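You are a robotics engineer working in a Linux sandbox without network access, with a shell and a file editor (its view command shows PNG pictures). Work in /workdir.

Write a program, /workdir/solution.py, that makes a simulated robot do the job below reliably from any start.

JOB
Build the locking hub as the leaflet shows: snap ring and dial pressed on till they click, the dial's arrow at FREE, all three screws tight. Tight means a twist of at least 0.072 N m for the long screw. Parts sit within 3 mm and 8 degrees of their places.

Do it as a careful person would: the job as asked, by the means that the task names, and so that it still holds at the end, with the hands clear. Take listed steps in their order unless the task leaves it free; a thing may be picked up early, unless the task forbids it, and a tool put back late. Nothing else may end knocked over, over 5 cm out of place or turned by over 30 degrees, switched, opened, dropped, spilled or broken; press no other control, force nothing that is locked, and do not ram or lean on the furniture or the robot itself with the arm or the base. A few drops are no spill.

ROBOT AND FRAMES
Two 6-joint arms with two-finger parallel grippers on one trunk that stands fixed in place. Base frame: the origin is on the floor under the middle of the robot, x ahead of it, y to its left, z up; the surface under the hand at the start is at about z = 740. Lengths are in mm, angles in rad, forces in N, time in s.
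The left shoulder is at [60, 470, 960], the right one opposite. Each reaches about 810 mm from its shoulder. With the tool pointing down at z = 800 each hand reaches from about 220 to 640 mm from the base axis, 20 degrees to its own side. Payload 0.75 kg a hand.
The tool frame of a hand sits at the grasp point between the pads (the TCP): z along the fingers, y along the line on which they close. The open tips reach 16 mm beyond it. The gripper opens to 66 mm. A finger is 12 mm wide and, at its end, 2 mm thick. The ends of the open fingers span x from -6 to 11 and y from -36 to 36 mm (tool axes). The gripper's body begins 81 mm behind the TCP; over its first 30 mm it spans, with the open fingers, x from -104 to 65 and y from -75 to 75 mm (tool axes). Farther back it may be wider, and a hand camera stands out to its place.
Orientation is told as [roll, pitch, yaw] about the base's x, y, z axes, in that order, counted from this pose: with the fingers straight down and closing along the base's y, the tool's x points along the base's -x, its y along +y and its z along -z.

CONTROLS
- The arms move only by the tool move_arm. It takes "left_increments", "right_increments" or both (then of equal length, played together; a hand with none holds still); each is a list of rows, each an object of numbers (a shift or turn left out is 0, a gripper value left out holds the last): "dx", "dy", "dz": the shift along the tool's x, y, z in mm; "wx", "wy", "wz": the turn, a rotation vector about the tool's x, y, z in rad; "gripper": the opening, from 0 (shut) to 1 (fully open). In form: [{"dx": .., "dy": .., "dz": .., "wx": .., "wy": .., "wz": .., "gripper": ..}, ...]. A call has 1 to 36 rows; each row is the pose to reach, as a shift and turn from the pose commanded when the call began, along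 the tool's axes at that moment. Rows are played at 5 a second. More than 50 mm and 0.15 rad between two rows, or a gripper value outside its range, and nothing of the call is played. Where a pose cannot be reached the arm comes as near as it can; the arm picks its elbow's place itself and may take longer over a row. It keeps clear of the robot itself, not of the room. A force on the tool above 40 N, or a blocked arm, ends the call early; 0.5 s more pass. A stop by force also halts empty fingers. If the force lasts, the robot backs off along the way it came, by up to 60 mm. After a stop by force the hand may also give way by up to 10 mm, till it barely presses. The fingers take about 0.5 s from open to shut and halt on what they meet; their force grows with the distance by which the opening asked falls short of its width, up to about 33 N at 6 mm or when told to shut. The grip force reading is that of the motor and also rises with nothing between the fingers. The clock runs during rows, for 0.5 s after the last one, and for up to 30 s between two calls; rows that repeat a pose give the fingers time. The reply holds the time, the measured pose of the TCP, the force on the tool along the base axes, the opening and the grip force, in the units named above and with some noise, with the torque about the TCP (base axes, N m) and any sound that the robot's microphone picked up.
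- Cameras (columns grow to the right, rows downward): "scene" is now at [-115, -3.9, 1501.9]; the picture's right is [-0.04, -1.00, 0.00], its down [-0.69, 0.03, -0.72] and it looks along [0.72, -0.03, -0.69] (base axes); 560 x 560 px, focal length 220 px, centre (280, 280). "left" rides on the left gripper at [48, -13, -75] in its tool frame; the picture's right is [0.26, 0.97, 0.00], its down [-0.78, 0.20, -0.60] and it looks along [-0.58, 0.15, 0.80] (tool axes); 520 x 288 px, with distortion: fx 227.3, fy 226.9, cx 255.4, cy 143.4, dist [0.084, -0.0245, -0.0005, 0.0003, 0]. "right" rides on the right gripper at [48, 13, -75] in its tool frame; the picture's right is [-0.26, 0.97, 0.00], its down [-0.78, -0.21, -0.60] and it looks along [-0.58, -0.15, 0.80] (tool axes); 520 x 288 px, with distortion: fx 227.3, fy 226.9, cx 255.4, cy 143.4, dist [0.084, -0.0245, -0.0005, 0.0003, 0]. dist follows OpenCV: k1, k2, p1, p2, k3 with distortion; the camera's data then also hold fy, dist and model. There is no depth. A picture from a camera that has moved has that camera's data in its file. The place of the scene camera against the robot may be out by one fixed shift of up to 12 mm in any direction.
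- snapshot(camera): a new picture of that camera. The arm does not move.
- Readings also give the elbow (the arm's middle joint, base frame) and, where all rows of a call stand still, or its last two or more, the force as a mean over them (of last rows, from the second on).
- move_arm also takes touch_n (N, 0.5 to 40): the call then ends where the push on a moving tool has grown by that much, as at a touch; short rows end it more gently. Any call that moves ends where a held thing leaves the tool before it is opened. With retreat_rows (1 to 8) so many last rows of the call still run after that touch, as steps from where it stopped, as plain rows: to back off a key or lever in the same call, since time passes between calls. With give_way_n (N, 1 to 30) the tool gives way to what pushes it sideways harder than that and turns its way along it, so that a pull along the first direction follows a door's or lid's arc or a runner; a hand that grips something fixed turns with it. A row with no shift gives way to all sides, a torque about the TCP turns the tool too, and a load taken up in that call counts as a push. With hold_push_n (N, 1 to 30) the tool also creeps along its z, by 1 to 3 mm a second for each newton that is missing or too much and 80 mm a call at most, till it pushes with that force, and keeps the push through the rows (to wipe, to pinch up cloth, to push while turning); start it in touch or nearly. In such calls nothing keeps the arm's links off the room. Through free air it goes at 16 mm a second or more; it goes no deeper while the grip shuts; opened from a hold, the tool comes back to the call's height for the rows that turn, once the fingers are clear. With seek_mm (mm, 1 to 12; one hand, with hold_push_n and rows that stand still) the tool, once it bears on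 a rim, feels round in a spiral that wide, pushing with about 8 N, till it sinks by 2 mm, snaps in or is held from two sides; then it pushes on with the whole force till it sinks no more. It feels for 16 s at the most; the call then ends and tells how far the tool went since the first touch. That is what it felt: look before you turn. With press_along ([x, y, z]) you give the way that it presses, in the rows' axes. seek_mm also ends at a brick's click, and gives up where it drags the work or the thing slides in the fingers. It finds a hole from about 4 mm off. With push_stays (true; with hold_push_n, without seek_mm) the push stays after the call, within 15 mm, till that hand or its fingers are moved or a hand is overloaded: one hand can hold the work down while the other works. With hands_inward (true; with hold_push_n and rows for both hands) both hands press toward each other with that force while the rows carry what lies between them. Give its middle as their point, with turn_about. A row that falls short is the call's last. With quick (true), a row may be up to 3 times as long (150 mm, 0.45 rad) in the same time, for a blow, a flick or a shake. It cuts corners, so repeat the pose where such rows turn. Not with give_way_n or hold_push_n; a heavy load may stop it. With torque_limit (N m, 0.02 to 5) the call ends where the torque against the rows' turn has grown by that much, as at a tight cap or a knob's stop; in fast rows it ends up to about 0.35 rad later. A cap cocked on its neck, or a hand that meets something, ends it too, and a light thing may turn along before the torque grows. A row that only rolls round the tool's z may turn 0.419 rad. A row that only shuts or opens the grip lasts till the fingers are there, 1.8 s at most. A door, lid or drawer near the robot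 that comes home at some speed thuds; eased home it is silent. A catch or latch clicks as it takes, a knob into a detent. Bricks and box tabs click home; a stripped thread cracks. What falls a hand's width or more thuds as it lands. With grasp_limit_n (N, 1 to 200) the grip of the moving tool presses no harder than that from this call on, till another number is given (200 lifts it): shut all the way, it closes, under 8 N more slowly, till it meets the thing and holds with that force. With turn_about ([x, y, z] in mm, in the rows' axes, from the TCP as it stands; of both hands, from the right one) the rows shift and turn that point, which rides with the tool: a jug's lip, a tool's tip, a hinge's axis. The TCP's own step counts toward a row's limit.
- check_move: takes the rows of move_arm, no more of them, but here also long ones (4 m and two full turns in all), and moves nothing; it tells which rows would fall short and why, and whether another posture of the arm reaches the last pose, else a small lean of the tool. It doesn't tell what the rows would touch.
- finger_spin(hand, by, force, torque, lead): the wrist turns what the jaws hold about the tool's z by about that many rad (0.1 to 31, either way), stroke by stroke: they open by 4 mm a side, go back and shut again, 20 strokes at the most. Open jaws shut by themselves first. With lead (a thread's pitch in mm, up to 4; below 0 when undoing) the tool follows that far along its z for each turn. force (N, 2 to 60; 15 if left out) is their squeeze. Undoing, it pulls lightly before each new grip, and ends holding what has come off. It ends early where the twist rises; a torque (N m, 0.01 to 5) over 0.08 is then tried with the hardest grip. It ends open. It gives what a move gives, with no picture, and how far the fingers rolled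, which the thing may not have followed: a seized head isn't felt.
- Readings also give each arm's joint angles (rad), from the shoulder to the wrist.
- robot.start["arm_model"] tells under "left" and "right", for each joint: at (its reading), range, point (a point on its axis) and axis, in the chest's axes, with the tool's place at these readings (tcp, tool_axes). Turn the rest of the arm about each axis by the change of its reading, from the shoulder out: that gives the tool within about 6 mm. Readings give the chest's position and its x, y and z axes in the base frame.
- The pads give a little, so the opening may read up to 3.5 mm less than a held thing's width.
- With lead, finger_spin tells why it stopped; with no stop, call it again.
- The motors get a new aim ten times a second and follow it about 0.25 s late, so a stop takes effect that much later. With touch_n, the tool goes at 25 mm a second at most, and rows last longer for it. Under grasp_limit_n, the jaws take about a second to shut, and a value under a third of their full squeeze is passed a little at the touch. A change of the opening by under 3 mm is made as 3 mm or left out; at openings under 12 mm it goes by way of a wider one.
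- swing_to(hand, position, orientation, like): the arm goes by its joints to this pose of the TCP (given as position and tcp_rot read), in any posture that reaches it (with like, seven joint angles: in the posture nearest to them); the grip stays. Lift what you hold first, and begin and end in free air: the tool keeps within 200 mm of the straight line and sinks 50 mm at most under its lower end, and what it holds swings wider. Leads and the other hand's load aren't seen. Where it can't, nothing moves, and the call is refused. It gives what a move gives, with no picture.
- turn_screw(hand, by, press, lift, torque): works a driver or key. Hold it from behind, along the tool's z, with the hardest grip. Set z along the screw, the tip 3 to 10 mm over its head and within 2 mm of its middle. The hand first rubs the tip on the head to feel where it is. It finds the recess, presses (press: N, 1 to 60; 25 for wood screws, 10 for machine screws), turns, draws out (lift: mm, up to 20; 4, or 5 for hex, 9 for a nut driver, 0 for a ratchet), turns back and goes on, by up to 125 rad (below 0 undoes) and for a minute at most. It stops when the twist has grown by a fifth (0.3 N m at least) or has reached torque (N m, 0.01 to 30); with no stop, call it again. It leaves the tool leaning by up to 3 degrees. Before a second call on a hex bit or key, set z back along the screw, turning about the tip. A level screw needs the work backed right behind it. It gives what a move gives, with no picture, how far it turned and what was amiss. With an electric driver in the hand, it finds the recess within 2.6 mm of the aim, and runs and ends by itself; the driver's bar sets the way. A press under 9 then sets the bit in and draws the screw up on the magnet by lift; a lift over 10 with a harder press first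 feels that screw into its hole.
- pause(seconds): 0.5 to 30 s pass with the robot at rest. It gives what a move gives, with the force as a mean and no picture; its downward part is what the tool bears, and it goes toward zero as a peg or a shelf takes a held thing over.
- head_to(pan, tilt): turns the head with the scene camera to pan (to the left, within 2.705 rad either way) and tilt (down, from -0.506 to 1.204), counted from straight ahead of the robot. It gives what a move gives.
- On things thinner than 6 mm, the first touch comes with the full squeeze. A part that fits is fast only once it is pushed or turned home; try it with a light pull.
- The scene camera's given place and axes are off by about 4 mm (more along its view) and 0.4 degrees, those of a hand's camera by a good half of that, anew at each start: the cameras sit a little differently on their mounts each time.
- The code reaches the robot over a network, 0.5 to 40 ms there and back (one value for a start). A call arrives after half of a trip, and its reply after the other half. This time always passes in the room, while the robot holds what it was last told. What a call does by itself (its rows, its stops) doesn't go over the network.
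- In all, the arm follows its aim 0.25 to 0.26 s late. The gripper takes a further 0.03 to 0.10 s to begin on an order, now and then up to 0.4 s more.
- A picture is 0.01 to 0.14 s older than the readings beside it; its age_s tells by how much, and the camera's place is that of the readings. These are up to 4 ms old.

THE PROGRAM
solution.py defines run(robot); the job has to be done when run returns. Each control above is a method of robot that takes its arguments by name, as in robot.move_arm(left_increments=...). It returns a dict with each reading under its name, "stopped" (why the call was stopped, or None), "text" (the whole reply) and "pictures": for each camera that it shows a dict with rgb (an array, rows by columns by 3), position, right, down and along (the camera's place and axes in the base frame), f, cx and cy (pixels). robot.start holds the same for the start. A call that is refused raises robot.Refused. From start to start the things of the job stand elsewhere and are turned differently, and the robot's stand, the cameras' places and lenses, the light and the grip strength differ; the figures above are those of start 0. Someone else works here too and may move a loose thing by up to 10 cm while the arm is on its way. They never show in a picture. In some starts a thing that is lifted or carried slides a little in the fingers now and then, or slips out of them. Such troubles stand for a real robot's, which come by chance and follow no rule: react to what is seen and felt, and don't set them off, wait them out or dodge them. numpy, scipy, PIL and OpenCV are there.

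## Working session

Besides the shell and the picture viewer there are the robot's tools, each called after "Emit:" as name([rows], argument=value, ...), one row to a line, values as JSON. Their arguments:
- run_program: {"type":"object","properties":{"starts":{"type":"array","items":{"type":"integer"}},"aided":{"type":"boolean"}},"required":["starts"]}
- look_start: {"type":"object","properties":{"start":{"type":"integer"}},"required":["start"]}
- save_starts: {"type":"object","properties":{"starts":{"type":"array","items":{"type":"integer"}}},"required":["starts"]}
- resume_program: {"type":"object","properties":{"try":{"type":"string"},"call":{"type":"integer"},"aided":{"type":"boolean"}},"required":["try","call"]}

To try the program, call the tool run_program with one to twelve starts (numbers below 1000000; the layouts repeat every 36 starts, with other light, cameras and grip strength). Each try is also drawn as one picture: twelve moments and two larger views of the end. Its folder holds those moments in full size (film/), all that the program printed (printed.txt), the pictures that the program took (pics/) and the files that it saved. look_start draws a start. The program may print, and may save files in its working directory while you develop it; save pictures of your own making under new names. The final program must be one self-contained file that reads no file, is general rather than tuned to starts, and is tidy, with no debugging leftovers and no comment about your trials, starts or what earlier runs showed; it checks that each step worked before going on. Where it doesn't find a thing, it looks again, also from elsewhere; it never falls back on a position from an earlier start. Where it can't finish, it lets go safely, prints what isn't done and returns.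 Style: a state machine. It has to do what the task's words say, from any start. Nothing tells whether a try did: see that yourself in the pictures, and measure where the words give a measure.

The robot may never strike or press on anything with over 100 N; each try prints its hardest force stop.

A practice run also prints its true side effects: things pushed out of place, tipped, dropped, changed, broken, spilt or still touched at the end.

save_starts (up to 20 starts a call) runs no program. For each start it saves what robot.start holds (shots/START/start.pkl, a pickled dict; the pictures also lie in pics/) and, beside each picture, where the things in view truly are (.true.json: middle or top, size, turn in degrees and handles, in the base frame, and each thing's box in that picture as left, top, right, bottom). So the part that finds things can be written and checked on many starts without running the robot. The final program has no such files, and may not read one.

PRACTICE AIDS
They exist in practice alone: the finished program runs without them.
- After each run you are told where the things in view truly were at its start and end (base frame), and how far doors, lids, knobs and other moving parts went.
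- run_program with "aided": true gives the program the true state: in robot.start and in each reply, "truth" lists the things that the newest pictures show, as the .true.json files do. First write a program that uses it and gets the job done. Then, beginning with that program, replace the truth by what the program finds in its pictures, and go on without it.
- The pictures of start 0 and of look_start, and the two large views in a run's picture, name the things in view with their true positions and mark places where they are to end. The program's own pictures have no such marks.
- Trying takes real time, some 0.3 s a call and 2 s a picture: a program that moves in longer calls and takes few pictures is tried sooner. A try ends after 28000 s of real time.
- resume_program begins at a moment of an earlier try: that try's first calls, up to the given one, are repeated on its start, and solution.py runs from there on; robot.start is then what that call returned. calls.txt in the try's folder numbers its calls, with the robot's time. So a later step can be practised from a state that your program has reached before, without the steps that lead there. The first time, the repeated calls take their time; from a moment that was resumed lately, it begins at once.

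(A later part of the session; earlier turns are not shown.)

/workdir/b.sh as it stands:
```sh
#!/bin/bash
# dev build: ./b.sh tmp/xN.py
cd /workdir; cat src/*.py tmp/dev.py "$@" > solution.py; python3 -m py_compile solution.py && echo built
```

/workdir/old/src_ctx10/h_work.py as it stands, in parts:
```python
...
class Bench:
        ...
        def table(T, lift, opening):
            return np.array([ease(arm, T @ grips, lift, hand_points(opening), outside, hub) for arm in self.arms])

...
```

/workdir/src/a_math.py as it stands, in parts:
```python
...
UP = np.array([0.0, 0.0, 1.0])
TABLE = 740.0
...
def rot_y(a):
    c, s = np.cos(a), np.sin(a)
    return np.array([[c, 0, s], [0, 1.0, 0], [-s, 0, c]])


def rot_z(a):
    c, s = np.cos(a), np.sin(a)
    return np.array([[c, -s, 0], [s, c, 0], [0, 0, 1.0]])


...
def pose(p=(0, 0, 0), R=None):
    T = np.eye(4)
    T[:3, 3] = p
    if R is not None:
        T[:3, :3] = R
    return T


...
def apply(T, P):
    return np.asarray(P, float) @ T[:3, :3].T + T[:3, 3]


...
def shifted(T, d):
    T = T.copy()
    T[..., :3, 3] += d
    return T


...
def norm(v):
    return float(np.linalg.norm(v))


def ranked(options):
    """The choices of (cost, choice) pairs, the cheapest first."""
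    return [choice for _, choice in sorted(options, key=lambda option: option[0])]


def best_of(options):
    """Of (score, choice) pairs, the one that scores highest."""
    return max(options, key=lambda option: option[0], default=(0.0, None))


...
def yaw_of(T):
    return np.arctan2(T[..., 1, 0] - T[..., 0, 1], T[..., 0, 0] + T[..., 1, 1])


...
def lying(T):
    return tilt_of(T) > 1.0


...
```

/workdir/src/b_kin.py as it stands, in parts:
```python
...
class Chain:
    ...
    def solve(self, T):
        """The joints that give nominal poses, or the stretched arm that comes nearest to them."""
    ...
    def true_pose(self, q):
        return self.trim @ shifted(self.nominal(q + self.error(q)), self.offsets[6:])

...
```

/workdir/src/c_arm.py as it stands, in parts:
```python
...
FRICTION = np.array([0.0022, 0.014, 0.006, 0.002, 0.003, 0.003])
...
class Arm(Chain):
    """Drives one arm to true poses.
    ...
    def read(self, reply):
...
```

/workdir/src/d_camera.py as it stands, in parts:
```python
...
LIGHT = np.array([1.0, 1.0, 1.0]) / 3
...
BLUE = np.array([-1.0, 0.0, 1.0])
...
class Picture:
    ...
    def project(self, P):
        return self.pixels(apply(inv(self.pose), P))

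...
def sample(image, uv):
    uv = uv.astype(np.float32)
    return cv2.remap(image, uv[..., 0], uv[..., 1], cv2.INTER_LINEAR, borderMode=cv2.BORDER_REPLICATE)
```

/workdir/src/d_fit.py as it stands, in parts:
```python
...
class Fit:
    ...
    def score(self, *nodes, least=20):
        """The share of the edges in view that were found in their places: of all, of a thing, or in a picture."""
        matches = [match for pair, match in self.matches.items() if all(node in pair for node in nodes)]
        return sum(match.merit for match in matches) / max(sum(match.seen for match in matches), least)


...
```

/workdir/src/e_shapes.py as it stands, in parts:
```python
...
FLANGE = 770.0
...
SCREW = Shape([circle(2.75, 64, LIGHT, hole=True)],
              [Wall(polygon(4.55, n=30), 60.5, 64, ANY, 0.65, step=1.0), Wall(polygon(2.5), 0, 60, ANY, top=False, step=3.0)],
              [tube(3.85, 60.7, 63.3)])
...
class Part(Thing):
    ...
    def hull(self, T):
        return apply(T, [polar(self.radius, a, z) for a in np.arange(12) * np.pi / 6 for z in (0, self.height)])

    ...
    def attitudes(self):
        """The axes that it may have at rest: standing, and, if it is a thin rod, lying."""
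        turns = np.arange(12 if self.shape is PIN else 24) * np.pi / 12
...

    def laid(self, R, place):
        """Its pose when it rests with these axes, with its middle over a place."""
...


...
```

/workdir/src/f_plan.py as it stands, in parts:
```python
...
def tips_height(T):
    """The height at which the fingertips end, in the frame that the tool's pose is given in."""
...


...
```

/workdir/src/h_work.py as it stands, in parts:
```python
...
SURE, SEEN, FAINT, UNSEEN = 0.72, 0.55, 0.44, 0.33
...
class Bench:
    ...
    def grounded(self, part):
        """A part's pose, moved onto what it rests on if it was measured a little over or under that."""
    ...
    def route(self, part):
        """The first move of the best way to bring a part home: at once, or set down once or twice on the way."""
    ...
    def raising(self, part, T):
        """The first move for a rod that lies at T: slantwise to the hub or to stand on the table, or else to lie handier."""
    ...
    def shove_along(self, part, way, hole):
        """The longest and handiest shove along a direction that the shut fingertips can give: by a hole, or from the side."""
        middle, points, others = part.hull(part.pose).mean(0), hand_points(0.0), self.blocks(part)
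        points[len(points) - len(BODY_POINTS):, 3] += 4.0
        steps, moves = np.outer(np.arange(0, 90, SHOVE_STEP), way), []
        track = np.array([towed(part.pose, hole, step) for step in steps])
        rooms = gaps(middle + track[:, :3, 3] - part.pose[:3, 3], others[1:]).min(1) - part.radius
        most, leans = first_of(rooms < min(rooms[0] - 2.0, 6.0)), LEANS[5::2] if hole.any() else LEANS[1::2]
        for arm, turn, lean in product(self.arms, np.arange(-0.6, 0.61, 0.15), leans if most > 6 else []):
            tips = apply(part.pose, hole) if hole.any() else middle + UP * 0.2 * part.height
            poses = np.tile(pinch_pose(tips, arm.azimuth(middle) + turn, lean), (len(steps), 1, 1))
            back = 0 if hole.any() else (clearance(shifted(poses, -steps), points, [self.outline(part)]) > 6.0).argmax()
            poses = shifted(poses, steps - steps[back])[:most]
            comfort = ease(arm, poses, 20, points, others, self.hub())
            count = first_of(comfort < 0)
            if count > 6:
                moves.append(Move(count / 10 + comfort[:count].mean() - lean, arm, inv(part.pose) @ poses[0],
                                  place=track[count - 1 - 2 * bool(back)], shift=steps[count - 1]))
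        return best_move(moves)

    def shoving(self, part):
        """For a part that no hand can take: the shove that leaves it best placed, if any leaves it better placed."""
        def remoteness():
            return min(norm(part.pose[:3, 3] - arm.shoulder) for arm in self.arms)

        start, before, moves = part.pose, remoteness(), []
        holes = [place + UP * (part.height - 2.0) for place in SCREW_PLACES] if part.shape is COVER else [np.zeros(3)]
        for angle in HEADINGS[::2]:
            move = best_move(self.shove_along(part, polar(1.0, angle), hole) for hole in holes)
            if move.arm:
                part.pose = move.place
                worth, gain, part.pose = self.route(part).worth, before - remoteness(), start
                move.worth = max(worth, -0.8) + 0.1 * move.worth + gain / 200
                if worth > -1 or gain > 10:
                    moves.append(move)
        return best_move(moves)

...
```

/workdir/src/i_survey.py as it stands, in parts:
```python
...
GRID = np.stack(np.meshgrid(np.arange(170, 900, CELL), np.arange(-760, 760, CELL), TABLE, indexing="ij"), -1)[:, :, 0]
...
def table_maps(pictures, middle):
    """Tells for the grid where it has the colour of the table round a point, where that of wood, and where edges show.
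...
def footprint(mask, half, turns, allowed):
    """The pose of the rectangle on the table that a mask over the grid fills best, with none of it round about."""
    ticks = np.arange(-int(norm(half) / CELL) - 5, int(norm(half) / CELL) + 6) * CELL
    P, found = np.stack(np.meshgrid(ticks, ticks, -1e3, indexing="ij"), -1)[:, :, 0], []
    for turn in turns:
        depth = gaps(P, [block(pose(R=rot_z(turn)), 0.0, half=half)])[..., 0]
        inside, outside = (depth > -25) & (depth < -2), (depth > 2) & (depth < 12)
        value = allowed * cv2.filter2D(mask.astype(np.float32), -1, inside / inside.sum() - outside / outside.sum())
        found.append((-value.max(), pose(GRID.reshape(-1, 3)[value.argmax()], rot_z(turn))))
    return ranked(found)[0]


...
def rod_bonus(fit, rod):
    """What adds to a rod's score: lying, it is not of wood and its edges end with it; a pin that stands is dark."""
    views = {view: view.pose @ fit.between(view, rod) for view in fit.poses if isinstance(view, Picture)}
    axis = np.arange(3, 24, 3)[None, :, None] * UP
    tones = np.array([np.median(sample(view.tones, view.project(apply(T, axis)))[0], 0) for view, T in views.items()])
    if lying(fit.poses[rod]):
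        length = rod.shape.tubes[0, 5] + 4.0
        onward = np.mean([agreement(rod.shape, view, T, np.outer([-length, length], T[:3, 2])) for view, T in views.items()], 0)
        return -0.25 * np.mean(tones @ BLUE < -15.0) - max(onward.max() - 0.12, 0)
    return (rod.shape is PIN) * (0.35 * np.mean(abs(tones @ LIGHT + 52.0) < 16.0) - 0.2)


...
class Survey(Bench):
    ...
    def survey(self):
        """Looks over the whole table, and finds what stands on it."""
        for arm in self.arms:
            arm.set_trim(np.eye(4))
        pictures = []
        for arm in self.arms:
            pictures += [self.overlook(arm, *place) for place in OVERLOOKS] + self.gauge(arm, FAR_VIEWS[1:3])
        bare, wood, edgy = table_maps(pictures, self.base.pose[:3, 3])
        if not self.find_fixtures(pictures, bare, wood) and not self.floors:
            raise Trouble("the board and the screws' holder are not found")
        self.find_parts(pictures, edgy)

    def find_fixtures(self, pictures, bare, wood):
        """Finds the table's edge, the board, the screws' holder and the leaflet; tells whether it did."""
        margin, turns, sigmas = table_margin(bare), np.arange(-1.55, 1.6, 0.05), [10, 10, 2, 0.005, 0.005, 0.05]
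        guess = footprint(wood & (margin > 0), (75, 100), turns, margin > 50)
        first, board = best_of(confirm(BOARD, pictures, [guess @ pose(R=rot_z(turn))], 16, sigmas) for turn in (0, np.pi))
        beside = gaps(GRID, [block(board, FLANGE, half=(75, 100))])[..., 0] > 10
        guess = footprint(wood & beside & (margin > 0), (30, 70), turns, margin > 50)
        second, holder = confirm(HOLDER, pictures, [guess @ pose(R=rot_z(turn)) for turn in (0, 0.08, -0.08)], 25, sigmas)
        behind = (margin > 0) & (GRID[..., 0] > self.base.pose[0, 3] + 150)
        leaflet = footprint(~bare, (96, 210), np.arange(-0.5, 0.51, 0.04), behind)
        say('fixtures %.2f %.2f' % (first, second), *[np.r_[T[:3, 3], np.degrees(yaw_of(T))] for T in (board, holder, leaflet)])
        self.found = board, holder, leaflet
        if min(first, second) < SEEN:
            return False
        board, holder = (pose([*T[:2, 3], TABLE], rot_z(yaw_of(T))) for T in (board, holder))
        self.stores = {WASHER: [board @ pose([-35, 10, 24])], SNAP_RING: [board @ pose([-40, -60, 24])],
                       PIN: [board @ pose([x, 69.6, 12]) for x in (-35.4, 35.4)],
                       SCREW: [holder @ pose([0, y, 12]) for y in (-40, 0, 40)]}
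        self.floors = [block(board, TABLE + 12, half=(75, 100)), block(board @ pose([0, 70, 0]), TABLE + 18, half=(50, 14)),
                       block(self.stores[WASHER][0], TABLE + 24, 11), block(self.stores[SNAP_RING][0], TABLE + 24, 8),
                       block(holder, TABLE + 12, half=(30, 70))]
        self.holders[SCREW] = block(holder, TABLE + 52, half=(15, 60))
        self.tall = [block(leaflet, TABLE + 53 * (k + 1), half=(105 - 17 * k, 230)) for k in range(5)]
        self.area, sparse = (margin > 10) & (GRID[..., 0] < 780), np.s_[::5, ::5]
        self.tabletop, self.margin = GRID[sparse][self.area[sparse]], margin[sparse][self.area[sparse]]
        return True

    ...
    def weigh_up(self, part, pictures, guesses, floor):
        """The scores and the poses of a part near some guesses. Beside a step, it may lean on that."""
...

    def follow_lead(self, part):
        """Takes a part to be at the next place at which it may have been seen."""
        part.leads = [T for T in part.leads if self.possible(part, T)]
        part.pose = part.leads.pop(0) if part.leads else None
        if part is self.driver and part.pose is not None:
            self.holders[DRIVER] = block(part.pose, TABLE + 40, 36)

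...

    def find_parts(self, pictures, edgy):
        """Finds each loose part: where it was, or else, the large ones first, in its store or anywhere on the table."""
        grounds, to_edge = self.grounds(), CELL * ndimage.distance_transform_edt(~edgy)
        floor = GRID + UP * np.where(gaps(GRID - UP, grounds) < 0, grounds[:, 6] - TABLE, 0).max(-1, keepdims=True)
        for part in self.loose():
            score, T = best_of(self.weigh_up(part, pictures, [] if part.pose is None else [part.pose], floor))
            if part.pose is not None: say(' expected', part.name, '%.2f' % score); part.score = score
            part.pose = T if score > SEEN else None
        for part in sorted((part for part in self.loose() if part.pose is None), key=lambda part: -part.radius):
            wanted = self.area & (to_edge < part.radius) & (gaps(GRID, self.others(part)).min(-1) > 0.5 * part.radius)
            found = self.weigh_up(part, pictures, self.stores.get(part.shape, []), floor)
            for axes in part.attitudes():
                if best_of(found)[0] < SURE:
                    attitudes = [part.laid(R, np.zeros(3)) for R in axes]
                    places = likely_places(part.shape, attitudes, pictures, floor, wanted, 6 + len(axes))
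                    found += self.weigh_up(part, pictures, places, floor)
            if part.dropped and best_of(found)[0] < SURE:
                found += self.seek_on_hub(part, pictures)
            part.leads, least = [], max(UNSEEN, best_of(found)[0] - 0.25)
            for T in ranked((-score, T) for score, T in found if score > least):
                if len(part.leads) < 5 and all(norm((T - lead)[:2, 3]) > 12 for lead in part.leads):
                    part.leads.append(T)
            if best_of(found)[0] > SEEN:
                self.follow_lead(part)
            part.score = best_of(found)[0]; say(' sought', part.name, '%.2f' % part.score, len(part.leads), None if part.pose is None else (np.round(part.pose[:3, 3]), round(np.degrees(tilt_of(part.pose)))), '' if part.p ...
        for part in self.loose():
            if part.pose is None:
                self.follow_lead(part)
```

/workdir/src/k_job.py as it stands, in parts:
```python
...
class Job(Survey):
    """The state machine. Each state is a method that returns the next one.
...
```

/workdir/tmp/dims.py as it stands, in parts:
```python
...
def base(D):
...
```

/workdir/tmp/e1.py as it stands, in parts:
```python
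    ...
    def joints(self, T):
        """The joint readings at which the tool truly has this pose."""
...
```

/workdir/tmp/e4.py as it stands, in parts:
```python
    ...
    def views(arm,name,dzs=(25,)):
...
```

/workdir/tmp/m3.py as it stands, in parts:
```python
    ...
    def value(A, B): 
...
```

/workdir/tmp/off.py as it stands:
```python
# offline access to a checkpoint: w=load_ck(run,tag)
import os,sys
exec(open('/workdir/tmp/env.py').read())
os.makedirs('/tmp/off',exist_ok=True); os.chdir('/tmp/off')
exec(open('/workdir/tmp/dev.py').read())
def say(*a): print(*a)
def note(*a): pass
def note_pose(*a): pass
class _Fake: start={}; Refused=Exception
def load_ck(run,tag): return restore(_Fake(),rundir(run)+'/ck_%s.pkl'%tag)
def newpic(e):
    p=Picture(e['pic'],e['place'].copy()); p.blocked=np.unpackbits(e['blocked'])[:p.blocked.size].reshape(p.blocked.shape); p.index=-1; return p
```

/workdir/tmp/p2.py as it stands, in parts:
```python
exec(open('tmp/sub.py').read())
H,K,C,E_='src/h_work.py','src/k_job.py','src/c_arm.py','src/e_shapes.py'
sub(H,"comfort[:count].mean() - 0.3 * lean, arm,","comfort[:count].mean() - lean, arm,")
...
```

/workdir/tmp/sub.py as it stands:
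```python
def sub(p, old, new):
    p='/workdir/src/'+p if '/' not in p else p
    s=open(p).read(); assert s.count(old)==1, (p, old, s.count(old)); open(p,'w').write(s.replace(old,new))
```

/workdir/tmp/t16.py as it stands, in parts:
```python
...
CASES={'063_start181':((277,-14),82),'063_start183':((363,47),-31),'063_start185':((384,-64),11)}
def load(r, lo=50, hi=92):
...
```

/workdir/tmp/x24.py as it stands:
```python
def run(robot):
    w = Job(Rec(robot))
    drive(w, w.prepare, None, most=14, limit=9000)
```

View /workdir/tmp/v.png

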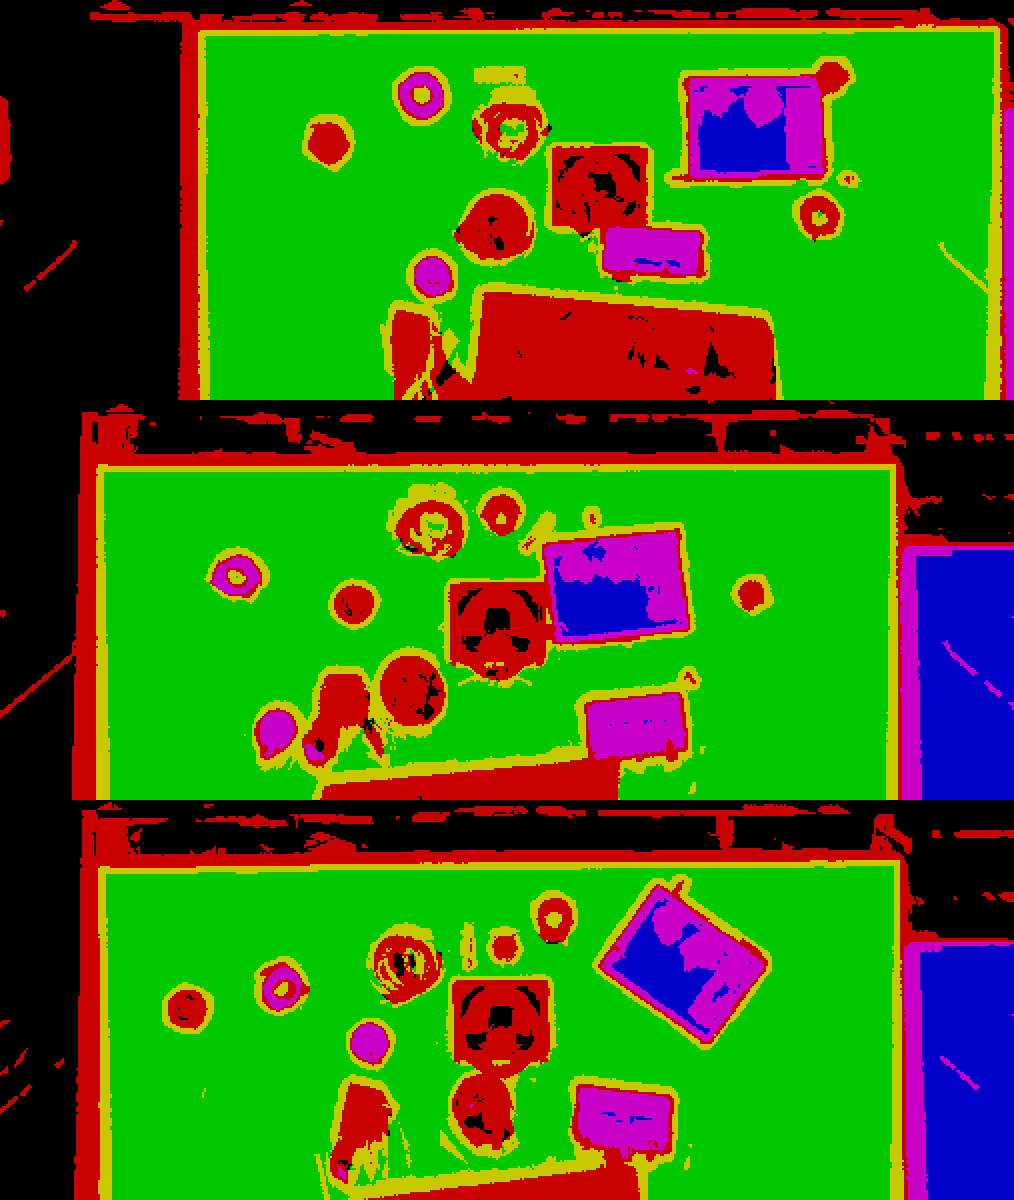

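```bash
cd /workdir && export OMP_NUM_THREADS=1 OPENBLAS_NUM_THREADS=1 && cp -r src old/src_063 && python3 - <<'EOF'
exec(open('tmp/sub.py').read())
f='src/i_survey.py'
sub(f,'''    """The pose of the rectangle on the table that a mask over the grid fills best, with none of it round about."""''','''    """How well a mask over the grid fills a rectangle on the table, with none of it round about, and at which pose."""''')
sub(f,'''        found.append((-value.max(), pose(GRID.reshape(-1, 3)[value.argmax()], rot_z(turn))))
    return ranked(found)[0]''','''        found.append((value.max(), pose(GRID.reshape(-1, 3)[value.argmax()], rot_z(turn))))
    return best_of(found)''')
sub(f,"guess = footprint(wood & (margin > 0), (75, 100), turns, margin > 50)","_, guess = footprint(wood & (margin > 0), (75, 100), turns, margin > 50)")
sub(f,"guess = footprint(wood & beside & (margin > 0), (30, 70), turns, margin > 50)","_, guess = footprint(wood & beside & (margin > 0), (30, 70), turns, margin > 50)")
sub(f,"leaflet = footprint(~bare,","_, leaflet = footprint(~bare,")
sub(f,"        self.find_parts(pictures, edgy)\n","        self.find_parts(pictures, edgy, bare)\n")
sub(f,"    def find_parts(self, pictures, edgy):","    def find_parts(self, pictures, edgy, bare):")
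sub(f,'''    def follow_lead(self, part):''','''    def seek_streak(self, screw, pictures, marked, wanted, floor):
        """The scores and the poses of a screw that lies where a thin streak marks the bare table."""
        fill, T = footprint(marked, (37, 8), np.arange(24) * np.pi / 24, wanted & (floor[..., 2] < TABLE + 1))
        turns = yaw_of(T) + np.add.outer([0, np.pi], [-0.06, 0, 0.06]).ravel()
        guesses = [screw.laid(rot_z(turn) @ rot_y(np.pi / 2), T[:3, 3]) for turn in turns]
        say('  streak %.2f' % fill, T[:2, 3])
        return [(score + np.clip(fill - 0.3, 0, 0.3), S) for score, S in self.weigh_up(screw, pictures, guesses, floor)]

    def follow_lead(self, part):''')
sub(f,'''            for axes in part.attitudes():
                if best_of(found)[0] < SURE:''','''            if part.shape is SCREW and best_of(found)[0] < SURE:
                found += self.seek_streak(part, pictures, edgy | ~bare, wanted, floor)
            for axes in part.attitudes()[part.shape is SCREW and part.dropped:]:
                if best_of(found)[0] < SURE:''')
f='src/h_work.py'
sub(f,'''            tips = apply(part.pose, hole) if hole.any() else middle + UP * 0.2 * part.height
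''','''''')
sub(f,'''        for arm, turn, lean in product(self.arms, np.arange(-0.6, 0.61, 0.15), leans if most > 6 else []):
''','''        tips = apply(part.pose, hole) if hole.any() else middle + UP * (0.8 - part.radius if lying(part.pose) else 0.2 * part.height)
        for arm, turn, lean in product(self.arms, np.arange(-0.6, 0.61, 0.15), leans if most > 6 else []):
''')
sub(f,'''                worth, gain, part.pose = self.route(part).worth, before - remoteness(), start
''','''                onward = self.raising(part, part.pose) if lying(start) else self.route(part)
                worth, gain, part.pose = onward.worth, before - remoteness(), start
''')
EOF
grep -n "def best_of" -A6 src/a_math.py
cat > tmp/t18.py <<'EOF'
__name__='x'
exec(open('/workdir/tmp/t16.py').read())
for r,(c,yaw) in CASES.items():
    w,pics=load(r)
    bare,wood,edgy=table_maps(pics,w.base.pose[:3,3])
    part=w.parts[10]; part.pose=None; part.dropped=True; part.leads=[]
    S=say
    def say(*a):
        if 'expected' not in a[0]: print(*a)
    t=time.time(); w.find_parts(pics,edgy,bare); print(r,c,yaw,'t',time.time()-t)
    if part.pose is not None:
        T=part.pose; print('   ',part.hull(T).mean(0),np.degrees(np.arctan2(T[1,2],T[0,2])))
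        part.pose=w.grounded(part); part.low=part.lowest
        m=w.raising(part,part.pose); print('   raising',m.worth,m.arm and m.arm.side,m.place is None)
        if m.worth<-1:
            t=time.time(); m=w.shoving(part); print('   shove',m.worth,m.shift,time.time()-t, (part.pose@m.grip)[:3,3], tips_height(part.pose@m.grip))
EOF
time python3 tmp/t18.py
```

```text
98:def best_of(options):
99-    """Of (score, choice) pairs, the one that scores highest."""
100-    return max(options, key=lambda option: option[0], default=(0.0, None))
101-
102-
103-def polar(r, angle, z=0.0):
104-    return np.array([r * np.cos(angle), r * np.sin(angle), z])
  streak 0.80 [278. -13.]
 sought long screw 0.88 1 (array([277., -46., 742.]), 90) 
063_start181 (277, -14) 82 t 3.1577441692352295
    [278.64 -14.22 742.07] 86.7771664975105
   raising -8.512937558549742 left True
   shove 3.090259530848622 [-15.28 -86.66   0.  ] 12.637526988983154 [286.54  30.61 759.83] 740.8902868009478
  streak 0.74 [368.  44.]
 sought long screw 0.84 1 (array([397.,  25., 744.]), 90) 
063_start183 (363, 47) -31 t 2.500875234603882
    [371.15  44.21 744.29] 143.10970257746584
   raising 2.4247253900157704 left True
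  streak 0.87 [386. -58.]
 sought long screw 0.90 1 (array([352., -61., 744.]), 90) 
063_start185 (384, -64) 11 t 2.6491165161132812
    [383.77 -59.25 744.39] 2.343264357359887
   raising 1.2899410420090747 right False
real	0m28.386s
user	0m28.056s
sys	0m0.392s
```

```bash
cd /workdir && export OMP_NUM_THREADS=1 OPENBLAS_NUM_THREADS=1 && python3 - <<'EOF'
exec(open('tmp/sub.py').read())
f='src/i_survey.py'
sub(f,'''    """What adds to a rod's score: lying, it is not of wood and its edges end with it; a pin that stands is dark."""''','''    """What adds to a rod's score.

    Lying, it is not of wood, its edges end with it, and a screw's head is its lighter end. A pin that stands is dark.
    """''')
sub(f,'''        return -0.25 * np.mean(tones @ BLUE < -15.0) - max(onward.max() - 0.12, 0)
''','''        ends = np.add.outer([0.0, length - 3.0], np.arange(-5, 6))[..., None] * UP
        tip, head = np.mean([(sample(view.tones, view.project(apply(T, ends))) @ LIGHT).max(1) for view, T in views.items()], 0)
        if rod.shape is SCREW and DBG: print('     ends %.0f %.0f' % (tip, head), fit.poses[rod][:2, 2], '%.2f' % fit.score())
        heading = (rod.shape is SCREW) * np.clip((head - tip) / 150.0, -0.15, 0.05)
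        return heading - 0.25 * np.mean(tones @ BLUE < -15.0) - max(onward.max() - 0.12, 0)
''')
EOF
sed -i 's/^for r,(c,yaw) in CASES.items():/DBG=1\nfor r,(c,yaw) in CASES.items():/; s/if m.worth<-1:/if 0:/' tmp/t18.py; python3 tmp/t18.py; sed -i '/and DBG: print/d' src/i_survey.py
```

```text
  streak 0.80 [278. -13.]
     ends -1 8 [-0.03  1.  ] 0.65
     ends -12 -4 [0. 1.] 0.45
     ends -2 23 [0.06 1.  ] 0.58
     ends -1 6 [-0.03  1.  ] 0.66
     ends -8 -4 [-0.03  1.  ] 0.44
     ends -2 10 [-0.02  1.  ] 0.65
     ends -1 6 [-0.03  1.  ] 0.66
     ends -8 -4 [-0.03  1.  ] 0.44
     ends -3 1 [-0.03  1.  ] 0.60
     ends 24 -2 [-0. -1.] 0.61
     ends 20 -2 [-0.04 -1.  ] 0.54
     ends 7 -2 [ 0.03 -1.  ] 0.52
     ends -4 -2 [ 0.05 -1.  ] 0.46
     ends 9 -2 [ 0.02 -1.  ] 0.55
     ends 10 -2 [ 0.02 -1.  ] 0.60
     ends -4 -2 [ 0.1 -1. ] 0.46
     ends -7 -2 [ 0.07 -1.  ] 0.55
 sought long screw 0.93 0 (array([277., -46., 742.]), 90) 
063_start181 (277, -14) 82 t 3.102015733718872
    [278.64 -14.22 742.07] 86.7771664975105
   raising -8.512937558549742 left True
  streak 0.74 [368.  44.]
     ends 25 -4 [-0.76  0.65] 0.55
     ends 3 3 [-0.76  0.65] 0.58
     ends 23 -0 [-0.8  0.6] 0.62
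     ends 21 -2 [-0.79  0.62] 0.58
     ends 2 1 [-0.81  0.58] 0.50
     ends 11 -15 [-0.81  0.59] 0.54
     ends 18 -2 [-0.85  0.53] 0.51
     ends 1 18 [ 0.77 -0.64] 0.64
     ends 1 16 [ 0.78 -0.63] 0.64
     ends 2 12 [ 0.8  -0.59] 0.56
     ends 1 16 [ 0.78 -0.62] 0.59
     ends 2 12 [ 0.8  -0.59] 0.56
     ends -13 3 [ 0.83 -0.55] 0.37
     ends -1 18 [ 0.83 -0.56] 0.56
 sought long screw 0.82 1 (array([341.,  67., 745.]), 90) 
063_start183 (363, 47) -31 t 2.465770959854126
    [365.75  46.88 744.71] -39.562878707552
   raising 1.2830981984045158 left False
  streak 0.87 [386. -58.]
     ends 3 12 [ 1.   -0.02] 0.58
     ends 3 4 [ 1.   -0.02] 0.55
     ends 6 13 [1.   0.04] 0.64
     ends 3 15 [1.   0.03] 0.59
     ends 5 11 [1.   0.07] 0.58
     ends 5 14 [1.   0.06] 0.68
     ends 1 5 [-1.    0.03] 0.50
     ends 12 4 [-1.    0.07] 0.47
     ends 14 1 [-1.    0.02] 0.56
     ends 15 3 [-1.   -0.03] 0.54
     ends 14 5 [-1.   -0.05] 0.55
     ends 15 7 [-1.   -0.05] 0.59
 sought long screw 0.95 0 (array([352., -61., 744.]), 90) 
063_start185 (384, -64) 11 t 2.6618871688842773
    [383.77 -59.25 744.39] 2.343264357359887
   raising 1.2899410420090747 right False
```

```bash
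cd /workdir && export OMP_NUM_THREADS=1 OPENBLAS_NUM_THREADS=1 && ls -d runs/061* | head -12; ls runs/061_start146/ck_* | xargs -n1 basename | tr '\n' ' '; cat > tmp/t19.py <<'EOF'
exec(open('/workdir/tmp/off.py').read())
def mark_point(*a): pass
def truth_of(*a): return ''
w=load_ck(sys.argv[1],sys.argv[2])
for p in w.parts:
    p.__dict__.setdefault('missed',0); p.__dict__.setdefault('fitting',None)
w.cover_lifted=False
def play(self,aims,opening=None,**o):
    q=self.solve(aims[-1]) - FRICTION*self.way; T=self.true_pose(q)
    low=FLANGE+54-tips_height(T)
    if low>0 and norm((T-w.base.pose)[:2,3])<70: q=self.joints(shifted(T,UP*low))
    self.q=q; self.tool=self.true_pose(q); self.command=aims[-1]
    if opening is not None: self.width=max(opening,7.6)
    return None
Arm.play=play; Arm.can_follow=lambda s,p:True; Arm.look=lambda s,*o:None; Job.take_bearings=lambda s,a:True
st=w.choose
for k in range(8):
    st=st(); print('->',st.__name__, [round(p.owed,1) for p in w.parts[10:13]])
    if st.__name__=='study': break
EOF
python3 tmp/t19.py 061_start146 c13 2>&1 | cut -c1-150 | awk 'NR<14 || /->|Error|Trace|File|floor/'
```

```text
runs/061_start144
runs/061_start145
runs/061_start146
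runs/061_start147
runs/061_start148
runs/061_start149
runs/061_start150
runs/061_start153
runs/061_start155
runs/061_start161
runs/061_start162
runs/061_start163
ck_c0.pkl ck_c1.pkl ck_h0.pkl ck_i0.pkl ck_n0.pkl Traceback (most recent call last):
  File "/workdir/tmp/t19.py", line 4, in <module>
    w=load_ck(sys.argv[1],sys.argv[2])
  File "<string>", line 10, in load_ck
  File "<string>", line 70, in restore
FileNotFoundError: [Errno 2] No such file or directory: '/workdir/runs/061_start146/ck_c13.pkl'
```

```bash
cd /workdir && export OMP_NUM_THREADS=1 OPENBLAS_NUM_THREADS=1 && ls runs/061*/ck_c13.pkl | head -3; r=$(ls runs/061*/ck_c13.pkl | head -1 | cut -d/ -f2); python3 tmp/t19.py $r c13 2>&1 | cut -c1-150 | awk 'NR<14 || /->|Error|Trace|File|floor/'
```

```text
runs/061_start144/ck_c13.pkl
runs/061_start145/ck_c13.pkl
runs/061_start147/ck_c13.pkl
-> run_down [44.0, 44.0, 44.0]
  stroke right lean 0.35 span 113
   approach 0 [-0. -0.  0.]
    push 0 [-0.   -0.01 -1.  ] F [-0.  1.  1.] w 17.0 
    push 0 [-0.   -0.01 -1.  ] F [-0.  1.  1.] w 17.0 
    push 3 [-2.1  -0.37 -1.02] F [-0.  1.  1.] w 17.0 
    push 6 [-4.25 -0.74 -1.03] F [-0.  1.  1.] w 17.0 
    floor -1.0
    turn owed 42.1 m0 [-2.7 -3.3 -2.6] m1 [-0.  0. -0.] w 7.6 F [-1.  0.  1.] lift 0.0 real 0
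    turn owed 40.1 m0 [ 0.  -0.   0.1] m1 [-0.  0. -0.] w 7.6 F [-1.  0.  1.] lift 0.0 real 0
    turn owed 38.2 m0 [ 0.  -0.   0.1] m1 [-0.  0. -0.] w 7.6 F [-1.  0.  1.] lift 0.0 real 0
    turn owed 36.3 m0 [ 0.  -0.   0.1] m1 [-0.  0. -0.] w 7.6 F [-1.  0.  1.] lift 0.0 real 0
    turn owed 34.4 m0 [ 0.  -0.   0.1] m1 [-0.  0. -0.] w 7.6 F [-1.  0.  1.] lift 0.0 real 0
-> choose [-0.2, 44.0, 44.0]
-> study [-0.2, 44.0, 44.0]
```

```bash
cd /workdir && ./b.sh tmp/x24.py && cp -r src old/src_064
```

```text
built
```

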